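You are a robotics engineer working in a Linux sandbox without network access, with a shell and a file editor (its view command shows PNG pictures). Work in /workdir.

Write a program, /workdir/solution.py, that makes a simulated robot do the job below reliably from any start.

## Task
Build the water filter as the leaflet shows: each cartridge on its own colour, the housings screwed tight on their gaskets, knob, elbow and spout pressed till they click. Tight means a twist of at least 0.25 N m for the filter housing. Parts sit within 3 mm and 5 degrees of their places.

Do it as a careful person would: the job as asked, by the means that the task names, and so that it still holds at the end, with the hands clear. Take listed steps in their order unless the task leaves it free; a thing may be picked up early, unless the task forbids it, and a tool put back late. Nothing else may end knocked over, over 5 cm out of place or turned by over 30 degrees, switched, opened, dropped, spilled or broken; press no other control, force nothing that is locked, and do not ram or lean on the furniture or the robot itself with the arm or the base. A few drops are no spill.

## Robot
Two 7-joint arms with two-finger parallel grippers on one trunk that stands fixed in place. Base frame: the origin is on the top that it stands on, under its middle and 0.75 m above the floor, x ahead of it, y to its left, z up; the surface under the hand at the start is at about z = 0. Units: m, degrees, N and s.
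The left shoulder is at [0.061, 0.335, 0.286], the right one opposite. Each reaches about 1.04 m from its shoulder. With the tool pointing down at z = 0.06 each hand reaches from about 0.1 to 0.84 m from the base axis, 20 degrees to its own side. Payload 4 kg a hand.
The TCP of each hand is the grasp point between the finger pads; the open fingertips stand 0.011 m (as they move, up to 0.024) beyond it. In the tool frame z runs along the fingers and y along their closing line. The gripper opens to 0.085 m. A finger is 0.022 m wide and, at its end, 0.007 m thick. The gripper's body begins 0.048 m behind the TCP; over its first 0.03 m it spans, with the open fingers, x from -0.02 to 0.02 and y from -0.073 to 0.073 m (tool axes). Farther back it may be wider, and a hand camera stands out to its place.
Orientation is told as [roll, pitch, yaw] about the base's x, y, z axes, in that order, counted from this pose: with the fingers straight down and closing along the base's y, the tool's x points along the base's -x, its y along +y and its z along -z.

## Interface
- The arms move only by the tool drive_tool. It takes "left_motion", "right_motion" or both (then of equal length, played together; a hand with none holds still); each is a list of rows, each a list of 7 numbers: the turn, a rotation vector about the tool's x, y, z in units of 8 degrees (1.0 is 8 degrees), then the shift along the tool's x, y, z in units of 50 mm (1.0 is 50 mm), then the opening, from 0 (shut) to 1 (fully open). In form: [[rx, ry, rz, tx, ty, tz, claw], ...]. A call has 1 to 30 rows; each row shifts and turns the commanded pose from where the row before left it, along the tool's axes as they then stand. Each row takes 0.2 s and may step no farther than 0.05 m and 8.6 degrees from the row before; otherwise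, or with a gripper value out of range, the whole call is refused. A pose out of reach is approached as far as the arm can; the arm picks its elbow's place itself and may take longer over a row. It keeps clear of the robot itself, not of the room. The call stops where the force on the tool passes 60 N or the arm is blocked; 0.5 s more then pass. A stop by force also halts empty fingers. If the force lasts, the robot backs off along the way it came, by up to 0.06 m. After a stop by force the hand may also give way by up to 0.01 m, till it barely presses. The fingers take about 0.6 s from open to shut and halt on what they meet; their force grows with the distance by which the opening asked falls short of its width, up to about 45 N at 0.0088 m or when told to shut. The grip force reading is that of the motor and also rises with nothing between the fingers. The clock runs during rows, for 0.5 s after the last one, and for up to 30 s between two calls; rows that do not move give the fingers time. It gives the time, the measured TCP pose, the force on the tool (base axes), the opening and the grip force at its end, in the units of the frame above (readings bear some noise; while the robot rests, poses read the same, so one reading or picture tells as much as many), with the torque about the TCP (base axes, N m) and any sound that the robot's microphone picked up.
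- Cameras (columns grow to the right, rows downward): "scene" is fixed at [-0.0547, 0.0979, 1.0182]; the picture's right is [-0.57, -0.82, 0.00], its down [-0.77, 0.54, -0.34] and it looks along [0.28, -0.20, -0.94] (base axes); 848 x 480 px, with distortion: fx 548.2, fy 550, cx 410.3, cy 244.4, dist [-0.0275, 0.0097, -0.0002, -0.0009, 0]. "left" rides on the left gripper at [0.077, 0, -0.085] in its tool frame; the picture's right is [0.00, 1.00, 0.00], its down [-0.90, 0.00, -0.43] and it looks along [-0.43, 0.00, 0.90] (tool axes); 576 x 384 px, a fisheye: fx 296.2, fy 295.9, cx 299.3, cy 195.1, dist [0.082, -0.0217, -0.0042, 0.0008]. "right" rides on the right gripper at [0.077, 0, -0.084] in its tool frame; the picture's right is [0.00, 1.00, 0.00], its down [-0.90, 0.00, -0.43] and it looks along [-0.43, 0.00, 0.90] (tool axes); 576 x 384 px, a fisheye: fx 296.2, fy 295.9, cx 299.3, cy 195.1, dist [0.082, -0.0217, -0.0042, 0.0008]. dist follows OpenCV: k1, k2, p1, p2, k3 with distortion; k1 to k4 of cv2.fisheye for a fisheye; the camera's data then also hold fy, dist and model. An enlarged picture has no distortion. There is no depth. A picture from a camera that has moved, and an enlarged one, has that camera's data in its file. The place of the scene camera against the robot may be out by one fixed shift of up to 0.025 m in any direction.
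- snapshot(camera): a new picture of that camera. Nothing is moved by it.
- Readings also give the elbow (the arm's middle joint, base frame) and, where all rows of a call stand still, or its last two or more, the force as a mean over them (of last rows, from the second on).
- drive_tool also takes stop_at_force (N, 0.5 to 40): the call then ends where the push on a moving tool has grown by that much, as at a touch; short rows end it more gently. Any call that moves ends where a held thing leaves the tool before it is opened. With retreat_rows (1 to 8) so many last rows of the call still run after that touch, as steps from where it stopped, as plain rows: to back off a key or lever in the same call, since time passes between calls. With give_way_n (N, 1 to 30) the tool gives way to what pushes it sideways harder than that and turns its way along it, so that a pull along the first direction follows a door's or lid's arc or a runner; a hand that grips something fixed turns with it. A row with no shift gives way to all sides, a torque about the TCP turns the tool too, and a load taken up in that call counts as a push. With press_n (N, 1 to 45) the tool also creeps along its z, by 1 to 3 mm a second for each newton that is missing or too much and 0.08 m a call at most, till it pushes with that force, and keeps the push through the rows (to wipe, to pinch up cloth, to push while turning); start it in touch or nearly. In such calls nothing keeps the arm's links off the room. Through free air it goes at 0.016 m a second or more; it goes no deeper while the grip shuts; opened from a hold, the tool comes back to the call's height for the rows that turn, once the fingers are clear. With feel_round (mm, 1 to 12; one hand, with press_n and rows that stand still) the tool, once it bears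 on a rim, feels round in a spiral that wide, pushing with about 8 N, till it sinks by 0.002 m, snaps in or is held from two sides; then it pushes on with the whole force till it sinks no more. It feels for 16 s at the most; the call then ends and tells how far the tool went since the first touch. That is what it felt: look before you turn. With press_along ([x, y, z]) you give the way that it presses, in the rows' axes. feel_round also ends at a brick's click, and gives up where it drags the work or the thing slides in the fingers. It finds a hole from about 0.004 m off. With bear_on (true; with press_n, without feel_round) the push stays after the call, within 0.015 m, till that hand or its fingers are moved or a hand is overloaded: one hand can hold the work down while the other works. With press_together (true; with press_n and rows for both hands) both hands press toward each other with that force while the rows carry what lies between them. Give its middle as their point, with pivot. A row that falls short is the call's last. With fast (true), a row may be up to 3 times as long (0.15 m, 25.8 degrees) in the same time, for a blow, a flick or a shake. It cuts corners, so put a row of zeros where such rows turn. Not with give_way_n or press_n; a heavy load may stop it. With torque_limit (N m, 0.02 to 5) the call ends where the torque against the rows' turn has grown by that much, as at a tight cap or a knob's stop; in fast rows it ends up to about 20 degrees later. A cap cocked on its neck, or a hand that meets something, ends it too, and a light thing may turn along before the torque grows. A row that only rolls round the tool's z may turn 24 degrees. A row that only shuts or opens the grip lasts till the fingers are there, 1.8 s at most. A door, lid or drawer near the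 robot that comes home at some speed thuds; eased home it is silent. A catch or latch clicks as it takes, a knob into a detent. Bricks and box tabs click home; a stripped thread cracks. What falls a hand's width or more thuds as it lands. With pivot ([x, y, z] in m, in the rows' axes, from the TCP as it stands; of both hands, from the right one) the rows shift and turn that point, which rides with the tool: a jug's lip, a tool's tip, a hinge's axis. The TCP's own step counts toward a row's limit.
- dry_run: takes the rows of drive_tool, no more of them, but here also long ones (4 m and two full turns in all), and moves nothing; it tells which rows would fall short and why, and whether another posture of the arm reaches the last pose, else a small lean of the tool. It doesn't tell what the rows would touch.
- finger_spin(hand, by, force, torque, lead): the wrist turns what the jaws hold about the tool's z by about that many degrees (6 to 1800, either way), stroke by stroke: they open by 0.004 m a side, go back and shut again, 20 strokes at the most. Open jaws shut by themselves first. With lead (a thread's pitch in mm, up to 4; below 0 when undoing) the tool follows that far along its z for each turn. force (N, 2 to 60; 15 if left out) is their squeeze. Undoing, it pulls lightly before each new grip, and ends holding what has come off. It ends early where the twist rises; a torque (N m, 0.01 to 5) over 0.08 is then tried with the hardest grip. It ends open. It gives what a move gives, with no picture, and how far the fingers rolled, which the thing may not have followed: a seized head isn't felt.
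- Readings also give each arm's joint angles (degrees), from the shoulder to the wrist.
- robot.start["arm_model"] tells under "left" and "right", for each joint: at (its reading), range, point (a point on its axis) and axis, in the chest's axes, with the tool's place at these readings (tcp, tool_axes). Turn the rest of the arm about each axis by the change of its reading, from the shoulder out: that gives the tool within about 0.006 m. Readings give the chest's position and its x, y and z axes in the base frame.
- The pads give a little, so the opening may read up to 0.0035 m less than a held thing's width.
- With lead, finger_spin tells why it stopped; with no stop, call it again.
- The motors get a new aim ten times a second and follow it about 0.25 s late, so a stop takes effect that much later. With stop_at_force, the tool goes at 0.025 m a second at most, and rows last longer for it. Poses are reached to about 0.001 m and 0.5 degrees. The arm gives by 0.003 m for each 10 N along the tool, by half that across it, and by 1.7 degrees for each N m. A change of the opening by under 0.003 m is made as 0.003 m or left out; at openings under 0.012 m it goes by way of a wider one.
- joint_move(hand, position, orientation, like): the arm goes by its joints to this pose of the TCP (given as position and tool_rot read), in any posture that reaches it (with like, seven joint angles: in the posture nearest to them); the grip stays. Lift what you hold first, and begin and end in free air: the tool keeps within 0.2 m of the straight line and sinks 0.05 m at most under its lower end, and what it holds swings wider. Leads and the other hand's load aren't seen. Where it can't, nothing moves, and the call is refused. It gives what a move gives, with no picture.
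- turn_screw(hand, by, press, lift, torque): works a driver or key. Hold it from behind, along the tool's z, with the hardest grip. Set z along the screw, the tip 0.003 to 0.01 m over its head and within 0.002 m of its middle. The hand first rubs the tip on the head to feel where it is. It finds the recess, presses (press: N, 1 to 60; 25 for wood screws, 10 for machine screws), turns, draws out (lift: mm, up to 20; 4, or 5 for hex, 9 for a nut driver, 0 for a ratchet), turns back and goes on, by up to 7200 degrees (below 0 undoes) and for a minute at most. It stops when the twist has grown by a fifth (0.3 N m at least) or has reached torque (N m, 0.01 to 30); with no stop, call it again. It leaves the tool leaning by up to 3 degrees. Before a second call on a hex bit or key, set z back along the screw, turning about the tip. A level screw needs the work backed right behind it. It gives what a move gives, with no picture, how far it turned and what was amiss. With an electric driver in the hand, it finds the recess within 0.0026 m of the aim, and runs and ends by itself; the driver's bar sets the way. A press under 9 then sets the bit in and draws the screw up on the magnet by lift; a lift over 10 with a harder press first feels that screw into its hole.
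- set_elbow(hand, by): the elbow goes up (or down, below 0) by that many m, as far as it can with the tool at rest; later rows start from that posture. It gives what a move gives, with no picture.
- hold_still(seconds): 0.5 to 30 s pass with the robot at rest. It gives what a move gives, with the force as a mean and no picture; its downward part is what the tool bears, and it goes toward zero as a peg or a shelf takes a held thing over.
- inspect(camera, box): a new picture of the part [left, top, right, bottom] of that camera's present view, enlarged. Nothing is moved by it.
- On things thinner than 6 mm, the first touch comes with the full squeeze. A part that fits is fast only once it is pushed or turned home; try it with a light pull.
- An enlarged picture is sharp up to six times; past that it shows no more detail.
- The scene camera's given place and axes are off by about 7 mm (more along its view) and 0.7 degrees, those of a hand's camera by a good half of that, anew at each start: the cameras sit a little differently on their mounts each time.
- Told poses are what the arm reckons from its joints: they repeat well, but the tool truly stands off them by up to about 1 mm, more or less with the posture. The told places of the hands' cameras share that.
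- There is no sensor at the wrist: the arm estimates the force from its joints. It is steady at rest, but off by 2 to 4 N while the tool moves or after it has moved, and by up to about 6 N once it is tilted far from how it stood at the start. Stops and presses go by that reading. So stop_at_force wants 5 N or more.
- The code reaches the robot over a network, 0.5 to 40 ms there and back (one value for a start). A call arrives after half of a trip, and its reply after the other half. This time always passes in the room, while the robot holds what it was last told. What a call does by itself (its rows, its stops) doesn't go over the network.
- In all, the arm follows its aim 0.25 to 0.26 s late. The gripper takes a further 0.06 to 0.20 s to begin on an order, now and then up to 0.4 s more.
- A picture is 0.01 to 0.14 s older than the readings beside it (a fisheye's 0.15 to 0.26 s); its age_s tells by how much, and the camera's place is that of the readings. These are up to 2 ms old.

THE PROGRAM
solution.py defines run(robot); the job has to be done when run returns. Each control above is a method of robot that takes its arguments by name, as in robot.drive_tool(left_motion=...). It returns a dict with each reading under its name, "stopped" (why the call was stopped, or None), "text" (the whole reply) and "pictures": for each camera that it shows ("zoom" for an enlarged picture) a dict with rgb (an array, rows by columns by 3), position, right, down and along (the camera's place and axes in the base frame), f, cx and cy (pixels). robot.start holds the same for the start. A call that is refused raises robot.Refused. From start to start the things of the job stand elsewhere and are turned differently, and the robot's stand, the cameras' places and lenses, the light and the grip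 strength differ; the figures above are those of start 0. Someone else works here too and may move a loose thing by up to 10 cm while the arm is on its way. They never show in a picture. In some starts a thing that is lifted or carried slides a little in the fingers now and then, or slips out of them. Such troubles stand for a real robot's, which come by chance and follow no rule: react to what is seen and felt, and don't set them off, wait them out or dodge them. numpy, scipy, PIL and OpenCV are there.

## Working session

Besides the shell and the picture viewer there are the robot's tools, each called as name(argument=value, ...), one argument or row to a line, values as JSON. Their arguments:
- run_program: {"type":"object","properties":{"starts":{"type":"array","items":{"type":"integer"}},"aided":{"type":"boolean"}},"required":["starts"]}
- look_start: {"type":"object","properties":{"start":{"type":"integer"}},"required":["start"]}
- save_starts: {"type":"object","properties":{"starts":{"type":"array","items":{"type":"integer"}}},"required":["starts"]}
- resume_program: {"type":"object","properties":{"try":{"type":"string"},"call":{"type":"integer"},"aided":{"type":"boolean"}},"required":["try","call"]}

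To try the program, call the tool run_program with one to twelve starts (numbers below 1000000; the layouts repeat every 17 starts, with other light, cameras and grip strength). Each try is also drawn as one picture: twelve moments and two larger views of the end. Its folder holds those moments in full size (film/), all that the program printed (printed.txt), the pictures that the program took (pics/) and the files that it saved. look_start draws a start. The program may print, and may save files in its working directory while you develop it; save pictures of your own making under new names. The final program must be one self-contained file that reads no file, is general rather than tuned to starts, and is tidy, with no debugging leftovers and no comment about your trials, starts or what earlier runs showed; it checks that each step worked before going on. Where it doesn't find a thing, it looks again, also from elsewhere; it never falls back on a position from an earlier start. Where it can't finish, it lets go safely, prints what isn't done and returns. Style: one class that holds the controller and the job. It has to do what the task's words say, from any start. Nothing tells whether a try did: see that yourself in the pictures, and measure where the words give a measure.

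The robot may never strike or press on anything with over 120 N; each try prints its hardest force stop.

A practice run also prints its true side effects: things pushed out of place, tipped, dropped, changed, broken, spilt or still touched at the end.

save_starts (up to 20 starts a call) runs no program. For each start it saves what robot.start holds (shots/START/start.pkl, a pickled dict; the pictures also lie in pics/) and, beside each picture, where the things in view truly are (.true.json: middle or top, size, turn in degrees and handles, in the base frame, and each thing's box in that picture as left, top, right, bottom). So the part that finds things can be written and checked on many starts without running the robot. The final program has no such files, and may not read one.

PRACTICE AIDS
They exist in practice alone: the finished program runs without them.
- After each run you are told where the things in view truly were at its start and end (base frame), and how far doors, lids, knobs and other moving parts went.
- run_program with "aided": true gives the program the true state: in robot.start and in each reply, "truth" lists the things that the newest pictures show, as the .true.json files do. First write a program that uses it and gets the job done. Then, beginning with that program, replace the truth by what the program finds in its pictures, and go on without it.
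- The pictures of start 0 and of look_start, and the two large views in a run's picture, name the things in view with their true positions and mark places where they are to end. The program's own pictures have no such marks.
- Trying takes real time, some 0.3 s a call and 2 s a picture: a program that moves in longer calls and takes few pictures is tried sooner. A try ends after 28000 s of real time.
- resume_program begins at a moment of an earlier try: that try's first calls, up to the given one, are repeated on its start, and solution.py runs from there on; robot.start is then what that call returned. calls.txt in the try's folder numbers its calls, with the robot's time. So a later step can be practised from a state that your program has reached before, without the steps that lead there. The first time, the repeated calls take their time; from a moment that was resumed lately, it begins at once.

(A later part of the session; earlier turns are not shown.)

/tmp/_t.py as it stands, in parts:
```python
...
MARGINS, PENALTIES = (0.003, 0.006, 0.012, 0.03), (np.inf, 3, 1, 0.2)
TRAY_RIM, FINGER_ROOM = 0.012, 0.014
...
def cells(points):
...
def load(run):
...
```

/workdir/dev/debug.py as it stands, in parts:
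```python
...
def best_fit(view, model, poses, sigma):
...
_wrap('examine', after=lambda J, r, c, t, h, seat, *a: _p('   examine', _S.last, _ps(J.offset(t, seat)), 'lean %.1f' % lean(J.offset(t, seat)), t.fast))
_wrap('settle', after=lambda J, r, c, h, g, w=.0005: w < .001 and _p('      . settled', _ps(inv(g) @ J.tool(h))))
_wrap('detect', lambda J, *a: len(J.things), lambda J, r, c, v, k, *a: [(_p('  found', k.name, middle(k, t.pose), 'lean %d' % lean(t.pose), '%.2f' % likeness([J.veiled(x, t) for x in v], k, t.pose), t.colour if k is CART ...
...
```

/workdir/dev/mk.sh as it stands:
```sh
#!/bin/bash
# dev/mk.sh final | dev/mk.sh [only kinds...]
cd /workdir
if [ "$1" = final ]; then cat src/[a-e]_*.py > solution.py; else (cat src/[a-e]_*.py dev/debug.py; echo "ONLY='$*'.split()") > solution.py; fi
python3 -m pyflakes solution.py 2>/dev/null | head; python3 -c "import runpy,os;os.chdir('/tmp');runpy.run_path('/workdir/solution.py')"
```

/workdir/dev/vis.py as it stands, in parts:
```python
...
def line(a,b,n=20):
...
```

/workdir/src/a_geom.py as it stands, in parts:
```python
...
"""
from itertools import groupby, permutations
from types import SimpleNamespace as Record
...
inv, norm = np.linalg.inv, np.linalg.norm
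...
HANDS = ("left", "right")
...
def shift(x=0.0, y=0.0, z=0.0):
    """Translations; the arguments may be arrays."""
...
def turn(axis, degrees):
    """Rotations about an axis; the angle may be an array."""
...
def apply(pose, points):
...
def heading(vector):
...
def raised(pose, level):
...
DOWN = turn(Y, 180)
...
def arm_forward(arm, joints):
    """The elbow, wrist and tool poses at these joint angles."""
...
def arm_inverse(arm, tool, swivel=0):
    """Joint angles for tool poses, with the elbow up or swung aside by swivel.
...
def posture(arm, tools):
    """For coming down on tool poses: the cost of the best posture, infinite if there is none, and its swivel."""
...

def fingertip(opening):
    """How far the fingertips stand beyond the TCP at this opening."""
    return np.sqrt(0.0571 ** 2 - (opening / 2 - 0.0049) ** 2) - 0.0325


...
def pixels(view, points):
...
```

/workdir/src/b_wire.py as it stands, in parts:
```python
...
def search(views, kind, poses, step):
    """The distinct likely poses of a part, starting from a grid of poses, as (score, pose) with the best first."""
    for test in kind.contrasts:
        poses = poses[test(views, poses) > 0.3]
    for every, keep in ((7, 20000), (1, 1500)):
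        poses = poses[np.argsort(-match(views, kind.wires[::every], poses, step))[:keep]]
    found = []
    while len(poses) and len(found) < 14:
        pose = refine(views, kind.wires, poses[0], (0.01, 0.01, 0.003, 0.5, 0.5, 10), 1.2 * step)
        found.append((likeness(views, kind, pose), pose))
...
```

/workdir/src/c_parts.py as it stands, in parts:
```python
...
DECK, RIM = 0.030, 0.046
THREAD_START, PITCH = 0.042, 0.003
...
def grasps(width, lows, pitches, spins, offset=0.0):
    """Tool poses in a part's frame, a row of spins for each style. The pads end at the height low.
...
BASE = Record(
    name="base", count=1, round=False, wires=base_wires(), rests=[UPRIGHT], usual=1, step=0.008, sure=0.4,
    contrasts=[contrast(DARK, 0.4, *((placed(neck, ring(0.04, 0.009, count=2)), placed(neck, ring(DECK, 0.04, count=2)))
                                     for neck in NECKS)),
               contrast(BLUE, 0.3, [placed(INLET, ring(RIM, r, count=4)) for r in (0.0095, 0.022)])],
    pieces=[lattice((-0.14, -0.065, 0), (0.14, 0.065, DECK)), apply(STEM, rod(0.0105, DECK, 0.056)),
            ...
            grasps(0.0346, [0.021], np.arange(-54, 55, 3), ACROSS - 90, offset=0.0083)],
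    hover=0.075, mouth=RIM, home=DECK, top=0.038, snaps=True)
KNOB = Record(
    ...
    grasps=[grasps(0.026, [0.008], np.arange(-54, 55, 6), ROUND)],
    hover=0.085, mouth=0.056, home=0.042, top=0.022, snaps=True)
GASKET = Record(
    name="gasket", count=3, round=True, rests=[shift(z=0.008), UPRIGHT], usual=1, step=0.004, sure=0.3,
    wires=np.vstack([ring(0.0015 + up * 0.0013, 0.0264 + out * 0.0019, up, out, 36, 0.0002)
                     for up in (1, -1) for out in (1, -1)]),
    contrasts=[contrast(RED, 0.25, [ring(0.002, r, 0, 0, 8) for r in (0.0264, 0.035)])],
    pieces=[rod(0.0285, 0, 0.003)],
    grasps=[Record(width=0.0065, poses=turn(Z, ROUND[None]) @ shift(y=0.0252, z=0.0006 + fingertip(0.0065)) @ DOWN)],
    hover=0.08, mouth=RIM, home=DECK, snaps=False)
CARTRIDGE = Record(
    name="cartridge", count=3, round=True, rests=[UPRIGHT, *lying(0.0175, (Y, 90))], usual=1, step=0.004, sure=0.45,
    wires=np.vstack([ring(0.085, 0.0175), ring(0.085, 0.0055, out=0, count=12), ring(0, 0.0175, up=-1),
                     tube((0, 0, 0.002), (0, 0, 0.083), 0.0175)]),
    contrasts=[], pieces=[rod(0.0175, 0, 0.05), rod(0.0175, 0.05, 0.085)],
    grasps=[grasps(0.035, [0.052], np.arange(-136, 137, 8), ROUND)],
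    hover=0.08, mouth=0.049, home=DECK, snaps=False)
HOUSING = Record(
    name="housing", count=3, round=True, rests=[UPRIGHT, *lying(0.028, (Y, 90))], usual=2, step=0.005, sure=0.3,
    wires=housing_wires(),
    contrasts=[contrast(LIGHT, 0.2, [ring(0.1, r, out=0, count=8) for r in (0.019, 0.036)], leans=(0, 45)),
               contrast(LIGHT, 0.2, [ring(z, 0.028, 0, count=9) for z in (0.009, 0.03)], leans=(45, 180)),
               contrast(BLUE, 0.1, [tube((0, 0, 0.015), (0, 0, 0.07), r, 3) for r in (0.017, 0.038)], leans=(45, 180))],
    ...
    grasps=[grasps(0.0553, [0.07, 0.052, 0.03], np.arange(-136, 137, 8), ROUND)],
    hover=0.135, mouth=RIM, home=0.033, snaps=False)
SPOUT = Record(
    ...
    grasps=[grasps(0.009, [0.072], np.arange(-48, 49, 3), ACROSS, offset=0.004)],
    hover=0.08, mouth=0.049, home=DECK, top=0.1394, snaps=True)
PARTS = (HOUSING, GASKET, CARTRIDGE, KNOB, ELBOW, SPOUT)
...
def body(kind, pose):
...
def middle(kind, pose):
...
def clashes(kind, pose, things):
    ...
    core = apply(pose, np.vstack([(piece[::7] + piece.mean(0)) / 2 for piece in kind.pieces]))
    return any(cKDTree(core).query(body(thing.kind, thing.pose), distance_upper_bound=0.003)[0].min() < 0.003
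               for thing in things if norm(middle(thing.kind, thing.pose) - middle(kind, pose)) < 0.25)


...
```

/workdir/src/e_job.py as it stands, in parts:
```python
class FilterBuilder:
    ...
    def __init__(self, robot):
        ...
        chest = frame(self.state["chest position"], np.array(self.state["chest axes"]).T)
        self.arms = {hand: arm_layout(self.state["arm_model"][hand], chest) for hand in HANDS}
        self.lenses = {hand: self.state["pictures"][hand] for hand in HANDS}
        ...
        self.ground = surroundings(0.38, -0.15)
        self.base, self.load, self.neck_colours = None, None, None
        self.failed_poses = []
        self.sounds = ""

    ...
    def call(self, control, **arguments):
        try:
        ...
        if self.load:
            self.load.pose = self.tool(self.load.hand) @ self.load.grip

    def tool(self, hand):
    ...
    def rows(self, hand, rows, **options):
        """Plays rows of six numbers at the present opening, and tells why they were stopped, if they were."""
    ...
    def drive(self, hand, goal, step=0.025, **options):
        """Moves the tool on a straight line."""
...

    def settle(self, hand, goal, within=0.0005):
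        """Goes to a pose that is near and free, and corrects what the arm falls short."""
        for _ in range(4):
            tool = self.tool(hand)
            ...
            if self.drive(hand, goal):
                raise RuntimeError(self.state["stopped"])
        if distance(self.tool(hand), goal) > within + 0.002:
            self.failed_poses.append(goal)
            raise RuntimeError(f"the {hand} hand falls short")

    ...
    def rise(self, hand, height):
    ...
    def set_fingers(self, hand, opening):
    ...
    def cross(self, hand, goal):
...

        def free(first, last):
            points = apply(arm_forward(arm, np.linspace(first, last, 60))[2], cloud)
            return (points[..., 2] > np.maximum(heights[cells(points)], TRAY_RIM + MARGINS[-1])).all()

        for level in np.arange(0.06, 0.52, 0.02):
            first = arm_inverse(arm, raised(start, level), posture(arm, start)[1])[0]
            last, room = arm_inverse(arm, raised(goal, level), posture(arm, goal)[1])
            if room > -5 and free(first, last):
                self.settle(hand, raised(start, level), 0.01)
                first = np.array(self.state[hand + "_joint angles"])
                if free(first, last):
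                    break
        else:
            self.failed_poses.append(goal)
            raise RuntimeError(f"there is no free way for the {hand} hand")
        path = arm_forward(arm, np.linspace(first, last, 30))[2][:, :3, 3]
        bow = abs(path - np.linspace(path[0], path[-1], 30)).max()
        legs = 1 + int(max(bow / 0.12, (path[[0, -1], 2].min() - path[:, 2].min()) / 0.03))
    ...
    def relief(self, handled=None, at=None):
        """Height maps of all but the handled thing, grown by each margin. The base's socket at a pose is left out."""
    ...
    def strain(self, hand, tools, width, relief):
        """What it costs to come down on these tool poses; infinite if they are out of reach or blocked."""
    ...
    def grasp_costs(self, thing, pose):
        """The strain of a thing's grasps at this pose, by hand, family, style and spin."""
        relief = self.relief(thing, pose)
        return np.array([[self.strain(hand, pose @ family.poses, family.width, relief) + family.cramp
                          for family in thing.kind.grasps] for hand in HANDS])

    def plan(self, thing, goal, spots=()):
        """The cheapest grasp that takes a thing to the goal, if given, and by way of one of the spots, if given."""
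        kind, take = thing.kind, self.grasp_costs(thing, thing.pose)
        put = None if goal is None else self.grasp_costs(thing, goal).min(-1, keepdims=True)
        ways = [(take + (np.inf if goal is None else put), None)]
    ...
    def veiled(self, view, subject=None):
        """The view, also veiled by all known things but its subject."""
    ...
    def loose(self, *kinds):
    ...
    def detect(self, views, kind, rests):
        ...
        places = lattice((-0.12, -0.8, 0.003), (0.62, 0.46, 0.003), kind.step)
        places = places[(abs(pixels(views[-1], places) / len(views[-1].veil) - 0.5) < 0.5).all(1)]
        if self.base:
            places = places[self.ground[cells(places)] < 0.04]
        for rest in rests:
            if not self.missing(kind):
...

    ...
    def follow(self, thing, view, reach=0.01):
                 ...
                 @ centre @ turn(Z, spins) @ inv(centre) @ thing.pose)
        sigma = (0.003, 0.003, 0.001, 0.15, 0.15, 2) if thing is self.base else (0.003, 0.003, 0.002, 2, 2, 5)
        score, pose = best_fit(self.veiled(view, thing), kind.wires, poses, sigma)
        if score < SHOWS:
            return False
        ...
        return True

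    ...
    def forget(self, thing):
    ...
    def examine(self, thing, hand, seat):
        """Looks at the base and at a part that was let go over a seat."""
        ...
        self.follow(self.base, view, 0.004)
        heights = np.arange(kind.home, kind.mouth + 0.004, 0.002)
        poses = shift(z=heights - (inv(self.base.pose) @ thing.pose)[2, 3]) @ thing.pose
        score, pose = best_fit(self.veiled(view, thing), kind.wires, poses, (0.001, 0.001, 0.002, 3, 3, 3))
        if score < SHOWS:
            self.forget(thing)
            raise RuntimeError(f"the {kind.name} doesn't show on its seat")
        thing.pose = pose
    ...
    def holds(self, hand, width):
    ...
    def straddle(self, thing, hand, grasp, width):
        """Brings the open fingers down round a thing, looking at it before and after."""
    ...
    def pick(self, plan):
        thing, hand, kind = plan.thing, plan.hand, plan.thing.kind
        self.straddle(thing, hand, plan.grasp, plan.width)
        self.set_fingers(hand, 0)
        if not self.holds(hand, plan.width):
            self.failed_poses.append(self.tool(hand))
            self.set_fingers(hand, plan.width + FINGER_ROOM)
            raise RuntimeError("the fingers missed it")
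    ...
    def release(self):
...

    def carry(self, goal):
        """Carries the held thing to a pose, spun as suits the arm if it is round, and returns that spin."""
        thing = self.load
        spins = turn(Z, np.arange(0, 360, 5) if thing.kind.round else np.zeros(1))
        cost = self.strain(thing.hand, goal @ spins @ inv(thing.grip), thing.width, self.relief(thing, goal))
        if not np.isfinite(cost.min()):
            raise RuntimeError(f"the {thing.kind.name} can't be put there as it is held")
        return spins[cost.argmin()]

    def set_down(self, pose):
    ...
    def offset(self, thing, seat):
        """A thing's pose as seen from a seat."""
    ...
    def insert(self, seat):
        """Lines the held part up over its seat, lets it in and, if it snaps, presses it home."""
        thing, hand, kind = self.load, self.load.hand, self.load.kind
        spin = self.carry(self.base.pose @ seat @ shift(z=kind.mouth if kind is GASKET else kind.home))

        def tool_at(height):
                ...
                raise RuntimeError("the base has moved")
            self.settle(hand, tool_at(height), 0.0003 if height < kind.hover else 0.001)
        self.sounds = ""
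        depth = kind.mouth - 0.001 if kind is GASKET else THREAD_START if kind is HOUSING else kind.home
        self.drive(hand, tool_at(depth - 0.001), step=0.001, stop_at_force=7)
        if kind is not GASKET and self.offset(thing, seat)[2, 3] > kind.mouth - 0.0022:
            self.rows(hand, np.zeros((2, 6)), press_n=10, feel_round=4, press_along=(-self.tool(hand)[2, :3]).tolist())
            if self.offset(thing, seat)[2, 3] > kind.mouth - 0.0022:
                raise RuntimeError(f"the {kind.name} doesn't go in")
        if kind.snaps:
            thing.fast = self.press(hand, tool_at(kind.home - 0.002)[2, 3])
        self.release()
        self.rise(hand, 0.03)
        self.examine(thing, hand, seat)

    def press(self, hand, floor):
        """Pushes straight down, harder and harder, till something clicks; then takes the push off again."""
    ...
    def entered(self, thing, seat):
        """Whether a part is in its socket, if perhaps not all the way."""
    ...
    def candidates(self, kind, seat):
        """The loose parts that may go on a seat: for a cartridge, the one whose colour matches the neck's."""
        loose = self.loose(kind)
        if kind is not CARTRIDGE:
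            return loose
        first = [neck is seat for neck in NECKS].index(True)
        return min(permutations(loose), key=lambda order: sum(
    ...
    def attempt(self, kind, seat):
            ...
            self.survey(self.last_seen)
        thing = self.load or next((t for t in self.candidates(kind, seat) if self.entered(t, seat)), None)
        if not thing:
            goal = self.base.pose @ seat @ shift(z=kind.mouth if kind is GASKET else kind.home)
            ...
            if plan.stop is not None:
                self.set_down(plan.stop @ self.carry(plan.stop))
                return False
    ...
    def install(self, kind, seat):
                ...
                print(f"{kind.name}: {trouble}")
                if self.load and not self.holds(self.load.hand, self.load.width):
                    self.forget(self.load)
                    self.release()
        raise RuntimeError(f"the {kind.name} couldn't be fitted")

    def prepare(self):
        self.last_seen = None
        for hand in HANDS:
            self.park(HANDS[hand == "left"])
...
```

View /workdir/pics/a.png

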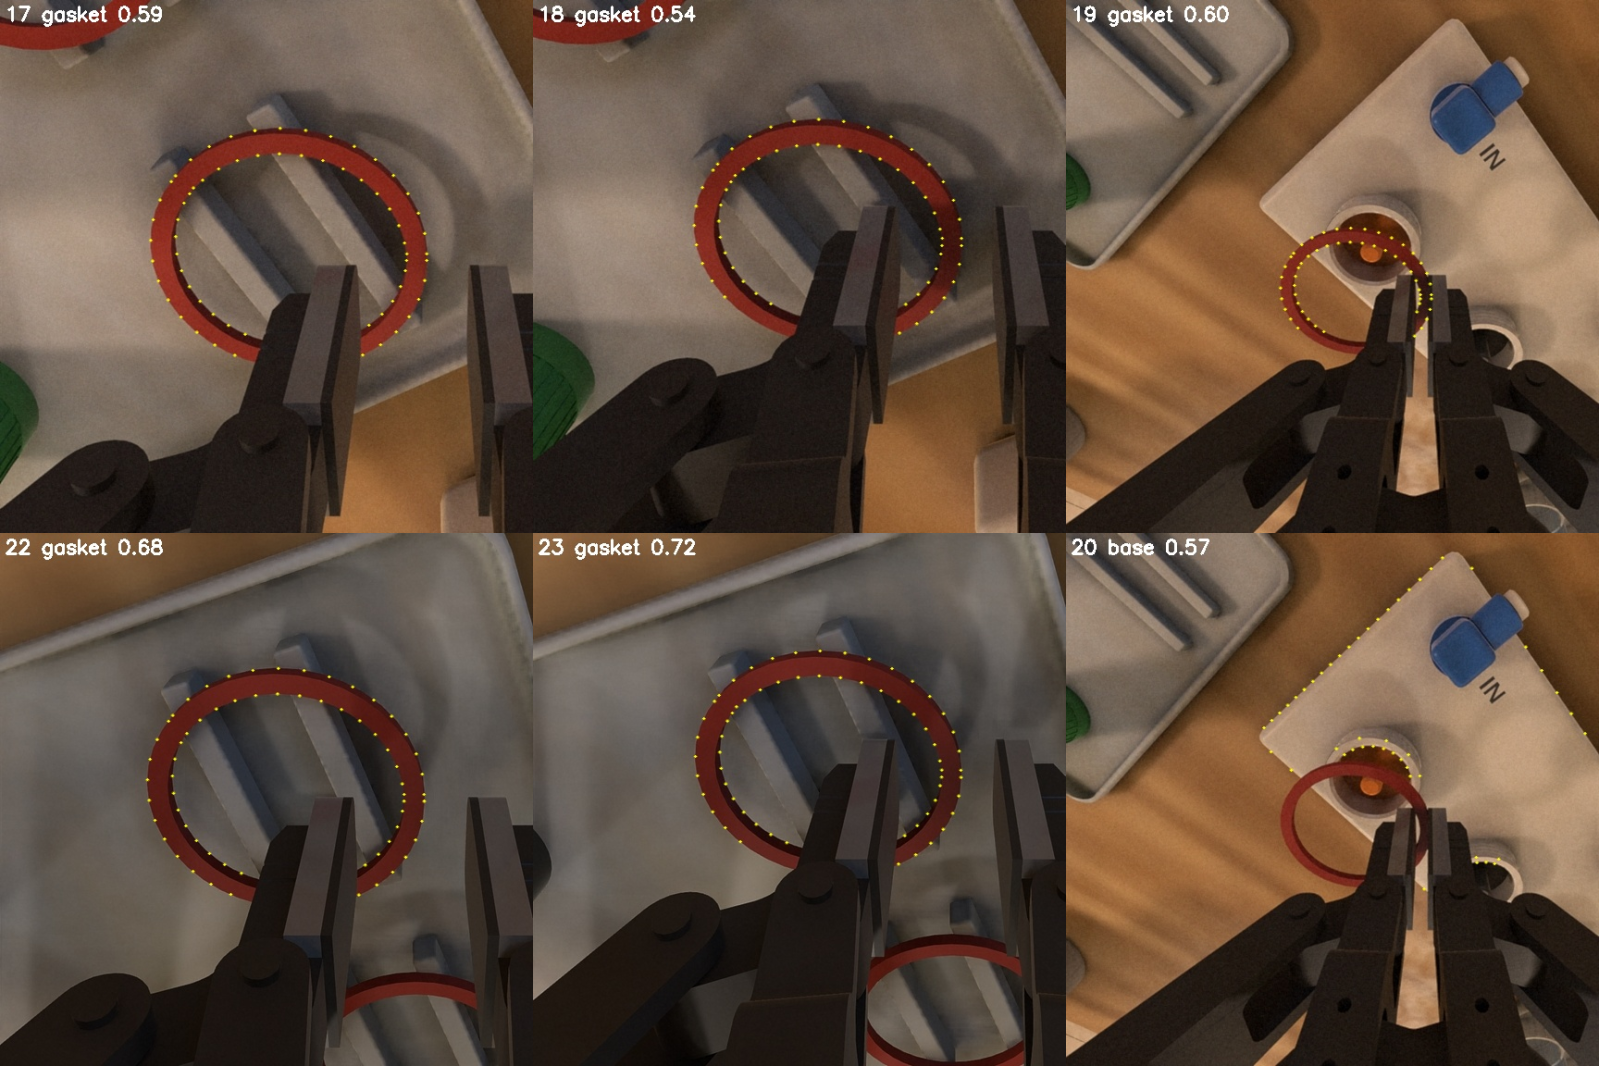

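```bash
cd /workdir; tail -42 runs/013_start7/log.txt | cut -c1-200
```

```text
 312.1       . d l 2 [331.1, 130.5, 54.8] F [-0.4, -0.2, -0.6] T 0.02 w 0.0207 q [0, -26] 
 313.1    follow gasket #26 0.67 True d (-1.0 0.1 0.2|0.1 -0.1 0.0)
 314.0       . d l 1 [330.4, 129.6, 54.4] F [0.2, 0.4, -0.8] T 0.02 w 0.0207 q [0, -27] 
 314.7       . d l 1 [329.5, 130.2, 53.2] F [0.4, 0.3, -0.4] T 0.0 w 0.0207 q [0, -27] 
 315.4       . d l 1 [330.5, 130.5, 54.9] F [0.5, 0.8, -0.7] T 0.01 w 0.0207 q [0, -26] 
 316.1       . d l 1 [329.9, 129.9, 55.0] F [0.6, 0.7, -1.3] T -0.01 w 0.0207 q [0, -26] 
 316.1       . settled (-0.1 0.2 -0.7|0.0 -0.0 0.2)
 317.4       . d l 4 [329.3, 130.2, 36.6] F [0.6, 1.2, -0.1] T 0.02 w 0.0207 q [0, -26] 8 
 318.4    follow gasket #27 0.71 True d (-0.2 -0.2 -0.1|-0.0 0.1 0.0)
 318.4       . settled (-0.4 -0.1 -0.0|0.0 0.1 0.2)
 320.1       . d l 3 [329.6, 130.0, 37.0] F [0.1, 0.7, 0.8] T -0.03 w 0.0059 q [0, -26] 
 322.0       . d l 7 [329.4, 130.0, 67.0] F [-0.8, 1.0, -1.0] T -0.17 w 0.0059 q [0, -27] 20 
 322.0   insert
 323.3       . d l 3 [329.7, 129.9, 140.0] F [0.4, 1.3, -1.2] T -0.09 w 0.0059 q [0, -27] 
 325.4       . j l 0 [339.6, -85.3, 139.6] F [-0.1, -0.4, 0.7] T -0.04 w 0.0059 q [-1, -16] 
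 326.3       . d l 2 [340.6, -84.2, 104.3] F [-0.4, -0.2, 0.0] T -0.07 w 0.0059 q [-1, -16] 
 327.3 !! gasket: the gasket doesn't show in the hand
 328.9       . d l 3 [340.6, -84.1, 104.5] F [-0.5, -0.2, 0.0] T -0.11 w 0.0207 q [-1, -16] 
 328.9   survey
 330.8       . j l 0 [348.2, -52.5, 341.7] F [-0.2, -0.4, -0.7] T -0.15 w 0.0207 q [-1, 0] 
 332.5       . d l 3 [348.1, -52.0, 340.7] F [-0.7, -0.6, 0.2] T -0.17 w 0.0851 q [-1, 0] 
 333.5   found gasket [ 0.282  -0.0301  0.0068] lean 0 0.77 
 333.5   plan gasket right cost 1.4 tilt 0 w 0.006 [0.336  0.1598 0.0057] lean 0 
 338.0       . j l 0 [459.9, 420.5, 420.4] F [0.1, 0.7, -0.7] T -0.07 w 0.0851 q [3, 4] 
 338.0 !! gasket: there is no free way for the right hand
 338.0   plan gasket right cost 1.4 tilt 0 w 0.006 [0.336  0.1598 0.0057] lean 0 
 338.0 !! gasket: there is no free way for the right hand
 338.0   plan gasket right cost 1.4 tilt 0 w 0.006 [0.336  0.1598 0.0057] lean 0 
 338.0 !! gasket: there is no free way for the right hand
 338.0   plan gasket right cost 1.4 tilt 0 w 0.006 [0.336  0.1598 0.0057] lean 0 
 342.7       . j r 0 [323.8, -617.7, 347.5] F [-1.3, 1.2, -0.4] T 0.15 w 0.0207 q [12, -12] 
 345.4       . j r 0 [531.2, -281.9, 292.9] F [-0.5, 1.6, -1.1] T 0.07 w 0.0207 q [4, -26] 
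 348.2       . j r 0 [344.1, 136.2, 219.7] F [0.5, 1.0, 0.1] T 0.02 w 0.0207 q [-2, -40] 
 350.1       . d r 7 [344.2, 136.3, 47.0] F [0.5, 1.5, 0.5] T 0.02 w 0.0207 q [0, -39] 
 351.1    follow gasket #29 0.05 False d (0.0 0.0 0.0|0.0 0.0 0.0)
 351.1 !! gasket: the gasket isn't where it was
 351.1 !! Stopped, as the gasket couldn't be fitted. Not done: gasket, gasket, gasket, cartridge, cartridge, cartridge, housing, housing, housing, spout
 353.3       . d r 7 [344.2, 135.9, 220.1] F [-0.5, 2.7, -0.6] T -0.26 w 0.0207 q [0, -39] 
 356.3       . j r 0 [532.6, -287.5, 291.1] F [0.3, 2.1, -0.9] T -0.05 w 0.0207 q [0, -25] 
 359.3       . j r 0 [322.3, -622.3, 344.9] F [1.3, 2.2, 0.3] T -0.06 w 0.0207 q [1, -12] 
 362.2       . j r 0 [0.2, -629.7, 379.5] F [-0.7, 1.6, -0.4] T -0.13 w 0.0207 q [15, 1] 
 362.2 END cpu 28
```

```bash
cd /workdir; cat > /tmp/ed.py <<'E'
import re,sys
def sub(path,*pairs):
    s=open(path).read()
    for a,b in zip(pairs[::2],pairs[1::2]):
        assert s.count(a)==1,(s.count(a),a)
        s=s.replace(a,b)
    open(path,'w').write(s)
E
cp /tmp/ed.py dev/ed.py
cat > /tmp/e.py <<'E'
import sys; sys.path.insert(0,'/workdir/dev')
from ed import sub
sub('src/e_job.py',
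'''        self.base, self.load, self.neck_colours = None, None, None
''','''        self.base, self.load, self.neck_colours, self.last_seen = None, None, None, None
''',
'''            self.load.pose = self.tool(self.load.hand) @ self.load.grip
''','''            thing = self.load
            thing.pose = self.tool(thing.hand) @ thing.grip
            if not self.holds(thing.hand, thing.width):
                self.forget(thing)
                self.release()
                raise RuntimeError("it slipped out of the fingers")
''',
'''within=0.0005):
        """Goes to a pose that is near and free, and corrects what the arm falls short."""
        for _ in range(4):''','''within=0.0007):
        """Goes to a pose that is near and free, and corrects what the arm falls short."""
        for _ in range(3):''',
'''        def free(first, last):
            points = apply(arm_forward(arm, np.linspace(first, last, 60))[2], cloud)
            return (points[..., 2] > np.maximum(heights[cells(points)], TRAY_RIM + MARGINS[-1])).all()

        for level in np.arange(0.06, 0.52, 0.02):
            first = arm_inverse(arm, raised(start, level), posture(arm, start)[1])[0]
            last, room = arm_inverse(arm, raised(goal, level), posture(arm, goal)[1])
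            if room > -5 and free(first, last):
                self.settle(hand, raised(start, level), 0.01)
                first = np.array(self.state[hand + "_joint angles"])
                if free(first, last):
                    break
        else:
            self.failed_poses.append(goal)
            raise RuntimeError(f"there is no free way for the {hand} hand")
        path = arm_forward(arm, np.linspace(first, last, 30))[2][:, :3, 3]
''','''        def free(route):
            points = apply(arm_forward(arm, np.linspace(route[:-1], route[1:], 60))[2], cloud)
            return (points[..., 2] > np.maximum(heights[cells(points)], TRAY_RIM + MARGINS[-1])).all()

        for tucked, level in product((False, True), np.arange(0.06, 0.52, 0.02)):
            first = arm_inverse(arm, raised(start, level), posture(arm, start)[1])[0]
            last, room = arm_inverse(arm, raised(goal, level), posture(arm, goal)[1])
            route = [first, tuck(arm, (first + last) / 2, level), last] if tucked else [first, last]
            if room > -5 and free(route):
                self.settle(hand, raised(start, level), 0.01)
                route[0] = np.array(self.state[hand + "_joint angles"])
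                if free(route):
                    break
        else:
            self.failed_poses.append(goal)
            raise RuntimeError(f"there is no free way for the {hand} hand")
        for first, last in zip(route, route[1:]):
            self.swing(hand, first, last)
        self.settle(hand, goal, 0.005)

    def swing(self, hand, first, last):
        """Goes from one posture to another, in legs that keep the tool near the straight line."""
        arm = self.arms[hand]
        path = arm_forward(arm, np.linspace(first, last, 30))[2][:, :3, 3]
''',
'''                raise RuntimeError(self.state["stopped"])
        self.settle(hand, goal, 0.005)

    def park''','''                raise RuntimeError(self.state["stopped"])

    def park''',
'''        relief = self.relief(thing, pose)
        return np.array([[self.strain(hand, pose @ family.poses, family.width, relief) + family.cramp
                          for family in thing.kind.grasps] for hand in HANDS])
''','''        relief = self.relief(thing, pose)
        costs = np.array([[self.strain(hand, pose @ family.poses, family.width, relief) + family.cramp
                           for family in thing.kind.grasps] for hand in HANDS])
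        if thing.kind is GASKET:  # one that hangs on something is taken by its high side
            heights = (pose @ GASKET.grasps[0].poses @ shift(z=fingertip(0)))[..., 2, 3]
            costs += 800 * np.maximum(heights.max() - heights - 0.002, 0)
        return costs
''',
'''        places = places[(abs(pixels(views[-1], places) / len(views[-1].veil) - 0.5) < 0.5).all(1)]
        if self.base:
            places = places[self.ground[cells(places)] < 0.04]
''','''        places = places[(abs(pixels(views[-1], places) / len(views[-1].veil) - 0.5) < 0.5).all(1)]
        places = places[self.ground[cells(places)] < 0.04]
        places[(abs(apply(inv(self.base.pose), places)[:, :2]) < (0.14, 0.065)).all(1), 2] = DECK + 0.003
''',
'''        sigma = (0.003, 0.003, 0.001, 0.15, 0.15, 2) if thing is self.base else (0.003, 0.003, 0.002, 2, 2, 5)
        score, pose = best_fit(self.veiled(view, thing), kind.wires, poses, sigma)
''','''        score, pose = best_fit(self.veiled(view, thing), kind.wires, poses, (0.003, 0.003, *kind.play, 5))
''',
'''        heights = np.arange(kind.home, kind.mouth + 0.004, 0.002)
        poses = shift(z=heights - (inv(self.base.pose) @ thing.pose)[2, 3]) @ thing.pose
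''','''        heights = np.arange(kind.home, kind.mouth + 0.004, 0.002)
        poses = shift(z=heights - self.offset(thing, seat)[2, 3]) @ thing.pose
        if kind is GASKET:
            hanging = turn(Z, np.arange(0, 360, 45)) @ shift(z=RIM - 0.004) @ turn(Y, 10)
            poses = self.base.pose @ seat @ np.vstack([shift(z=heights), hanging])
''',
'''        self.straddle(thing, hand, plan.grasp, plan.width)
        self.set_fingers(hand, 0)
''','''        self.straddle(thing, hand, plan.grasp, plan.width)
        if kind is GASKET:  # the fingertips go down to what it lies on
            self.drive(hand, shift(z=-0.0025) @ self.tool(hand), step=0.001, stop_at_force=6)
        self.set_fingers(hand, 0)
''',
'''    def carry(self, goal):
        """Carries the held thing to a pose, spun as suits the arm if it is round, and returns that spin."""
''','''    def best_spin(self, goal):
        """How the held thing, if it is round, is best turned about its axis to be put at a pose."""
''',
'spin = self.carry(self','spin = self.best_spin(self',
'plan.stop @ self.carry(','plan.stop @ self.best_spin(',
'''            self.settle(hand, tool_at(height), 0.0003 if height < kind.hover else 0.001)
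        self.sounds = ""
        depth = kind.mouth - 0.001 if kind is GASKET else THREAD_START if kind is HOUSING else kind.home
        self.drive(hand, tool_at(depth - 0.001), step=0.001, stop_at_force=7)
        if kind is not GASKET and self.offset(thing, seat)[2, 3] > kind.mouth - 0.0022:
            self.rows(hand, np.zeros((2, 6)), press_n=10, feel_round=4, press_along=(-self.tool(hand)[2, :3]).tolist())
            if self.offset(thing, seat)[2, 3] > kind.mouth - 0.0022:
                raise RuntimeError(f"the {kind.name} doesn't go in")
        if kind.snaps:
            thing.fast = self.press(hand, tool_at(kind.home - 0.002)[2, 3])
        self.release()
        self.rise(hand, 0.03)
        self.examine(thing, hand, seat)
''','''            self.settle(hand, tool_at(height))
        if kind is GASKET:
            self.hook(hand, self.base.pose @ seat @ shift(z=RIM), tool_at(RIM))
        else:
            self.sounds = ""
            self.drive(hand, tool_at((THREAD_START if kind is HOUSING else kind.home) - 0.001), step=0.001,
                       stop_at_force=7)
            if self.offset(thing, seat)[2, 3] > kind.mouth - 0.0022:
                self.rows(hand, np.zeros((2, 6)), press_n=10, feel_round=4,
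                          press_along=(-self.tool(hand)[2, :3]).tolist())
                if self.offset(thing, seat)[2, 3] > kind.mouth - 0.0022:
                    raise RuntimeError(f"the {kind.name} doesn't go in")
            if kind.snaps:
                thing.fast = self.press(hand, tool_at(kind.home - 0.002)[2, 3])
        self.release()
        self.rise(hand, 0.03)
        self.examine(thing, hand, seat)

    def hook(self, hand, rim, level):
        """Dips the gasket's far side behind a neck's rim and draws it up to the neck, so that it can drop over it.

        At the tool pose level the gasket would lie right on the rim.
        """
        near = rim @ turn(Z, heading((inv(rim) @ level)[:3, 3])) @ shift(x=0.024)
        for along, height in ((-0.0012, 0.0035), (-0.0012, 0.0015), (0.001, 0.001), (0.001, -0.001)):
            self.drive(hand, near @ shift(x=along, z=height) @ turn(Y, -4.5) @ inv(near) @ level, step=0.002)
''',
'''        loose = self.loose(kind)
        if kind is not CARTRIDGE:
            return loose
''','''        loose = self.loose(kind)
        if kind is not CARTRIDGE:
            return [thing for thing in loose if norm(self.offset(thing, seat)[:2, 3]) < 0.04] or loose
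''',
'''        thing = self.load or next((t for t in self.candidates(kind, seat) if self.entered(t, seat)), None)
''','''        begun = self.entered if kind.snaps or kind is HOUSING else self.seated
        thing = self.load or next((thing for thing in self.candidates(kind, seat) if begun(thing, seat)), None)
''',
'''                if self.load and not self.holds(self.load.hand, self.load.width):
                    self.forget(self.load)
                    self.release()
''','',
'''        self.last_seen = None
        for hand''','''        for hand''',
)
sub('src/a_geom.py','groupby, permutations','groupby, permutations, product',
'''def fingertip(''','''def tuck(arm, joints, level):
    """These joint angles, but with the hand drawn in toward the shoulder and pointing down."""
    near = arm_inverse(arm, shift(arm.shoulder[0] + 0.3, arm.shoulder[1], max(level, 0.3)) @ DOWN)[0]
    return np.where(np.arange(7) % 2, near, joints)


def fingertip(''')
sub('src/b_wire.py','(0.01, 0.01, 0.003, 0.5, 0.5, 10)','(0.01, 0.01, 0.003, kind.play[1] / 4, kind.play[2] / 4, 10)')
sub('src/c_parts.py',
'step=0.008, sure=0.4,\n','step=0.008, sure=0.4,\n    play=(0.001, 0.15, 0.15),\n',
'top=0.038, snaps','top=0.038, play=(0.002, 2, 2), snaps',
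'top=0.022, snaps','top=0.022, play=(0.002, 2, 2), snaps',
'mouth=RIM, home=DECK, snaps','mouth=RIM, home=DECK, play=(0.002, 5, 5), snaps',
'mouth=0.049, home=DECK, snaps','mouth=0.049, home=DECK, play=(0.002, 2, 2), snaps',
'home=0.033, snaps','home=0.033, play=(0.002, 2, 2), snaps',
'top=0.1394, snaps','top=0.1394, play=(0.002, 2, 2), snaps',
'''    return any(cKDTree(core).query(body(thing.kind, thing.pose), distance_upper_bound=0.003)[0].min() < 0.003
               for thing in things if norm(middle(thing.kind, thing.pose) - middle(kind, pose)) < 0.25)
''','''    for thing in things:
        apart = norm(middle(thing.kind, thing.pose) - middle(kind, pose))
        if apart < 0.25 and cKDTree(core).query(body(thing.kind, thing.pose))[0].min() < 0.003:
            if kind is not GASKET or thing.kind is not BASE:
                return True
        if apart < 0.015 and thing.kind is kind:
            return True
    return False
''')
E
python3 /tmp/e.py; sed -i 's/w=.0005: w/w=.0007: w/' dev/debug.py; dev/mk.sh
```

```text
(no output)
```

run_program(
  starts=[7,1,3,4],
)

```text
start 7: the program ran to its end; ended at 365 s after 262 calls; force stops 0; side effects: none; picture: runs/015_start7/film.png
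truly, at the start (base frame, m): water filter base middle [0.384, -0.154, 0.028], turned -91.0 degrees; housing gasket middle [0.335, 0.071, 0.014], turned -1.0 degrees; sediment cartridge middle [0.236, 0.157, 0.047], turned -1.0 degrees; housing gasket middle [0.336, 0.155, 0.014], turned -1.0 degrees; carbon cartridge middle [0.238, 0.241, 0.047], turned -1.0 degrees; housing gasket middle [0.338, 0.239, 0.014], turned -1.0 degrees; mineral cartridge middle [0.235, 0.073, 0.047], turned -1.0 degrees; filter housing middle [0.256, -0.365, 0.054], turned 179.0 degrees; filter housing middle [0.254, -0.451, 0.054], turned 179.0 degrees; filter housing middle [0.286, -0.522, 0.032], turned -76.0 degrees; swivel spout middle [0.355, -0.533, 0.073], turned 179.0 degrees; inlet elbow middle [0.357, -0.435, 0.023], turned 179.0 degrees; tap knob middle [0.358, -0.362, 0.015], turned 179.0 degrees; filter housing tray middle [0.306, -0.451, 0.011], turned 179.0 degrees; water filter leaflet middle [0.609, -0.178, 0.133], turned -90.0 degrees; spray bottle trigger middle [0.5, -0.799, 0.097], turned to -0.0 degrees (shut 0.0, open 20.0)
truly, at the end (base frame, m): water filter base middle [0.384, -0.154, 0.028], turned -91.0 degrees; housing gasket middle [0.359, -0.065, 0.032], turned -4.0 degrees; sediment cartridge middle [0.247, 0.152, 0.047], turned 0.0 degrees; housing gasket middle [0.356, -0.153, 0.032], turned -38.0 degrees; carbon cartridge middle [0.246, 0.236, 0.047], turned 0.0 degrees; housing gasket middle [0.352, -0.242, 0.032], turned -12.0 degrees; mineral cartridge middle [0.249, 0.066, 0.047], turned 0.0 degrees; filter housing middle [0.256, -0.365, 0.054], turned 179.0 degrees; filter housing middle [0.254, -0.451, 0.054], turned 179.0 degrees;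 filter housing middle [0.287, -0.557, 0.032], turned -88.0 degrees; swivel spout middle [0.355, -0.533, 0.073], turned 179.0 degrees; inlet elbow middle [0.437, -0.045, 0.049], turned -91.0 degrees; tap knob middle [0.425, -0.199, 0.053], turned -132.0 degrees; water filter leaflet middle [0.609, -0.178, 0.133], turned -90.0 degrees; filter housing tray middle [0.306, -0.451, 0.011], turned 179.0 degrees
truly, parts that move: spray bottle trigger turns from 0 (shut) to 20 (open) degrees: -0 at the start, -0 to -0 on the way, -0 at the end
gasket: it slipped out of the fingers
cartridge: the left hand falls short
cartridge: the left hand falls short
cartridge: the left hand falls short
cartridge: the left hand falls short
cartridge: the left hand falls short
cartridge: the left hand falls short
cartridge: the left hand falls short
cartridge: the left hand falls short
Stopped, as the cartridge couldn't be fitted. Not done: cartridge, cartridge, cartridge, housing, housing, housing, spout
crashed

start 1: the program ran to its end; ended at 458 s after 215 calls; force stops 0; side effects: none; picture: runs/015_start1/film.png
truly, at the start (base frame, m): water filter base middle [0.296, -0.208, 0.028], turned -160.0 degrees; housing gasket middle [0.287, 0.037, 0.014], turned -1.0 degrees; sediment cartridge middle [0.188, 0.122, 0.047], turned -1.0 degrees; housing gasket middle [0.288, 0.121, 0.014], turned -1.0 degrees; carbon cartridge middle [0.19, 0.206, 0.047], turned -1.0 degrees; housing gasket middle [0.29, 0.205, 0.014], turned -1.0 degrees; mineral cartridge middle [0.187, 0.038, 0.047], turned -1.0 degrees; filter housing middle [0.203, -0.419, 0.054], turned 180.0 degrees; filter housing middle [0.091, -0.476, 0.028], turned 105.0 degrees; filter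 housing middle [0.225, -0.504, 0.032], turned -120.0 degrees; swivel spout middle [0.305, -0.586, 0.073], turned -180.0 degrees; inlet elbow middle [0.305, -0.489, 0.023], turned 180.0 degrees; tap knob middle [0.305, -0.415, 0.015], turned 180.0 degrees; water filter leaflet middle [0.576, -0.212, 0.133], turned -88.0 degrees; filter housing tray middle [0.255, -0.505, 0.011], turned 180.0 degrees
truly, at the end (base frame, m): water filter base middle [0.296, -0.208, 0.028], turned -160.0 degrees; housing gasket middle [0.287, 0.037, 0.014], turned -1.0 degrees; sediment cartridge middle [0.188, 0.122, 0.047], turned -1.0 degrees; housing gasket middle [0.288, 0.121, 0.014], turned -1.0 degrees; carbon cartridge middle [0.19, 0.206, 0.047], turned -1.0 degrees; housing gasket middle [0.29, 0.205, 0.014], turned -1.0 degrees; mineral cartridge middle [0.187, 0.038, 0.047], turned -1.0 degrees; filter housing middle [0.42, 0.291, 0.05], turned -35.0 degrees; filter housing middle [0.091, -0.476, 0.028], turned 105.0 degrees; filter housing middle [0.233, -0.499, 0.032], turned 32.0 degrees; swivel spout middle [0.305, -0.586, 0.073], turned 180.0 degrees; inlet elbow middle [0.245, -0.217, 0.039], turned -61.0 degrees; tap knob middle [0.305, -0.415, 0.015], turned 180.0 degrees
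truly, parts that move: spray bottle trigger turns from 0 (shut) to 20 (open) degrees: -0 at the start, -0 to -0 on the way, -0 at the end
elbow: the base has moved
elbow: the base has moved
elbow: the base has moved
elbow: it slipped out of the fingers
elbow: the fingers missed it
elbow: the elbow isn't where it was
Stopped, as the elbow couldn't be fitted. Not done: elbow, knob, gasket, gasket, gasket, cartridge, cartridge, cartridge, housing, housing, housing, spout

start 3: the program ran to its end; ended at 407 s after 276 calls; force stops 0; side effects: none; picture: runs/015_start3/film.png
truly, at the start (base frame, m): water filter base middle [0.369, -0.139, 0.028], turned -36.0 degrees; housing gasket middle [0.347, 0.071, 0.014], turned 0.0 degrees; sediment cartridge middle [0.247, 0.155, 0.047], turned 0.0 degrees; housing gasket middle [0.347, 0.155, 0.014], turned 0.0 degrees; carbon cartridge middle [0.247, 0.239, 0.047], turned 0.0 degrees; housing gasket middle [0.347, 0.239, 0.014], turned 0.0 degrees; mineral cartridge middle [0.247, 0.071, 0.047], turned 0.0 degrees; filter housing middle [0.253, -0.369, 0.054], turned 180.0 degrees; filter housing middle [0.161, -0.473, 0.028], turned 92.0 degrees; filter housing middle [0.253, -0.541, 0.054], turned 180.0 degrees; swivel spout middle [0.355, -0.536, 0.073], turned -180.0 degrees; inlet elbow middle [0.355, -0.439, 0.023], turned 180.0 degrees; tap knob middle [0.355, -0.365, 0.015], turned 180.0 degrees; spray bottle trigger middle [0.5, -0.798, 0.097], turned to -0.0 degrees (shut 0.0, open 20.0); filter housing tray middle [0.305, -0.455, 0.011], turned 180.0 degrees; water filter leaflet middle [0.633, -0.132, 0.133], turned -90.0 degrees
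truly, at the end (base frame, m): water filter base middle [0.369, -0.139, 0.028], turned -36.0 degrees; housing gasket middle [0.282, -0.11, 0.032], turned -7.0 degrees; sediment cartridge middle [0.253, 0.147, 0.047], turned 1.0 degrees; housing gasket middle [0.352, -0.163, 0.032], turned -57.0 degrees; carbon cartridge middle [0.251, 0.231, 0.047], turned 1.0 degrees; housing gasket middle [0.351, 0.234, 0.014], turned 1.0 degrees; mineral cartridge middle [0.254, 0.063, 0.047], turned 1.0 degrees; filter housing middle [0.253, -0.369, 0.054], turned -180.0 degrees; filter housing middle [0.161, -0.473, 0.028], turned 92.0 degrees; filter housing middle [0.253, -0.541, 0.054], turned -180.0 degrees; swivel spout middle [0.355, -0.536, 0.073], turned -180.0 degrees; inlet elbow middle [0.309, -0.033, 0.049], turned -32.0 degrees; tap knob middle [0.429, -0.131, 0.053], turned -179.0 degrees
truly, parts that move: spray bottle trigger turns from 0 (shut) to 20 (open) degrees: -0 at the start, -0 to -0 on the way, -0 at the end
gasket: the gasket doesn't sit right
gasket: the right hand met something
gasket: the right hand met something
gasket: the fingers missed it
gasket: the left hand met something
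gasket: the left hand met something
gasket: the left hand met something
gasket: the right hand met something
Stopped, as the gasket couldn't be fitted. Not done: gasket, gasket, cartridge, cartridge, cartridge, housing, housing, housing, spout

start 4: the program ran to its end; ended at 281 s after 179 calls; force stops 0; side effects: wf elbow is still touched; picture: runs/015_start4/film.png
truly, at the start (base frame, m): water filter base middle [0.338, -0.2, 0.028], turned 49.0 degrees; housing gasket middle [0.347, 0.021, 0.014], turned 0.0 degrees; sediment cartridge middle [0.247, 0.105, 0.047], turned 0.0 degrees; housing gasket middle [0.347, 0.105, 0.014], turned 0.0 degrees; carbon cartridge middle [0.247, 0.189, 0.047], turned 0.0 degrees; housing gasket middle [0.347, 0.189, 0.014], turned 0.0 degrees; mineral cartridge middle [0.247, 0.021, 0.047], turned 0.0 degrees; filter housing middle [0.253, -0.419, 0.054], turned 180.0 degrees; filter housing middle [0.16, -0.517, 0.028], turned -106.0 degrees; filter housing middle [0.286, -0.6, 0.032], turned -70.0 degrees; swivel spout middle [0.355, -0.586, 0.073], turned -180.0 degrees; inlet elbow middle [0.355, -0.489, 0.023], turned 180.0 degrees; tap knob middle [0.355, -0.415, 0.015], turned 180.0 degrees; filter housing tray middle [0.305, -0.505, 0.011], turned 180.0 degrees; water filter leaflet middle [0.614, -0.178, 0.133], turned -86.0 degrees; filter cartridge tray middle [0.305, 0.105, 0.006], turned 0.0 degrees
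truly, at the end (base frame, m): water filter base middle [0.338, -0.2, 0.028], turned 49.0 degrees; housing gasket middle [0.347, 0.021, 0.014], turned 0.0 degrees; sediment cartridge middle [0.247, 0.105, 0.047], turned 0.0 degrees; housing gasket middle [0.347, 0.105, 0.014], turned 0.0 degrees; carbon cartridge middle [0.247, 0.189, 0.047], turned 0.0 degrees; housing gasket middle [0.347, 0.189, 0.014], turned 0.0 degrees; mineral cartridge middle [0.247, 0.021, 0.047], turned 0.0 degrees; filter housing middle [0.253, -0.419, 0.054], turned -180.0 degrees; filter housing middle [0.16, -0.517, 0.028], turned -106.0 degrees; filter housing middle [0.285, -0.608, 0.032], turned -98.0 degrees; swivel spout middle [0.355, -0.586, 0.073], turned -180.0 degrees; inlet elbow middle [0.0, -0.628, 0.345], turned -10.0 degrees; tap knob middle [0.355, -0.415, 0.015], turned -180.0 degrees
truly, parts that move: spray bottle trigger turns from 0 (shut) to 20 (open) degrees: -0 at the start, -0 to -0 on the way, -0 at the end
elbow: the base has moved
elbow: the base has moved
elbow: the base has moved
elbow: the base has moved
elbow: the base has moved
elbow: the base has moved
elbow: the base has moved
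elbow: the base has moved
Stopped, as the elbow couldn't be fitted. Not done: elbow, knob, gasket, gasket, gasket, cartridge, cartridge, cartridge, housing, housing, housing, spout
```

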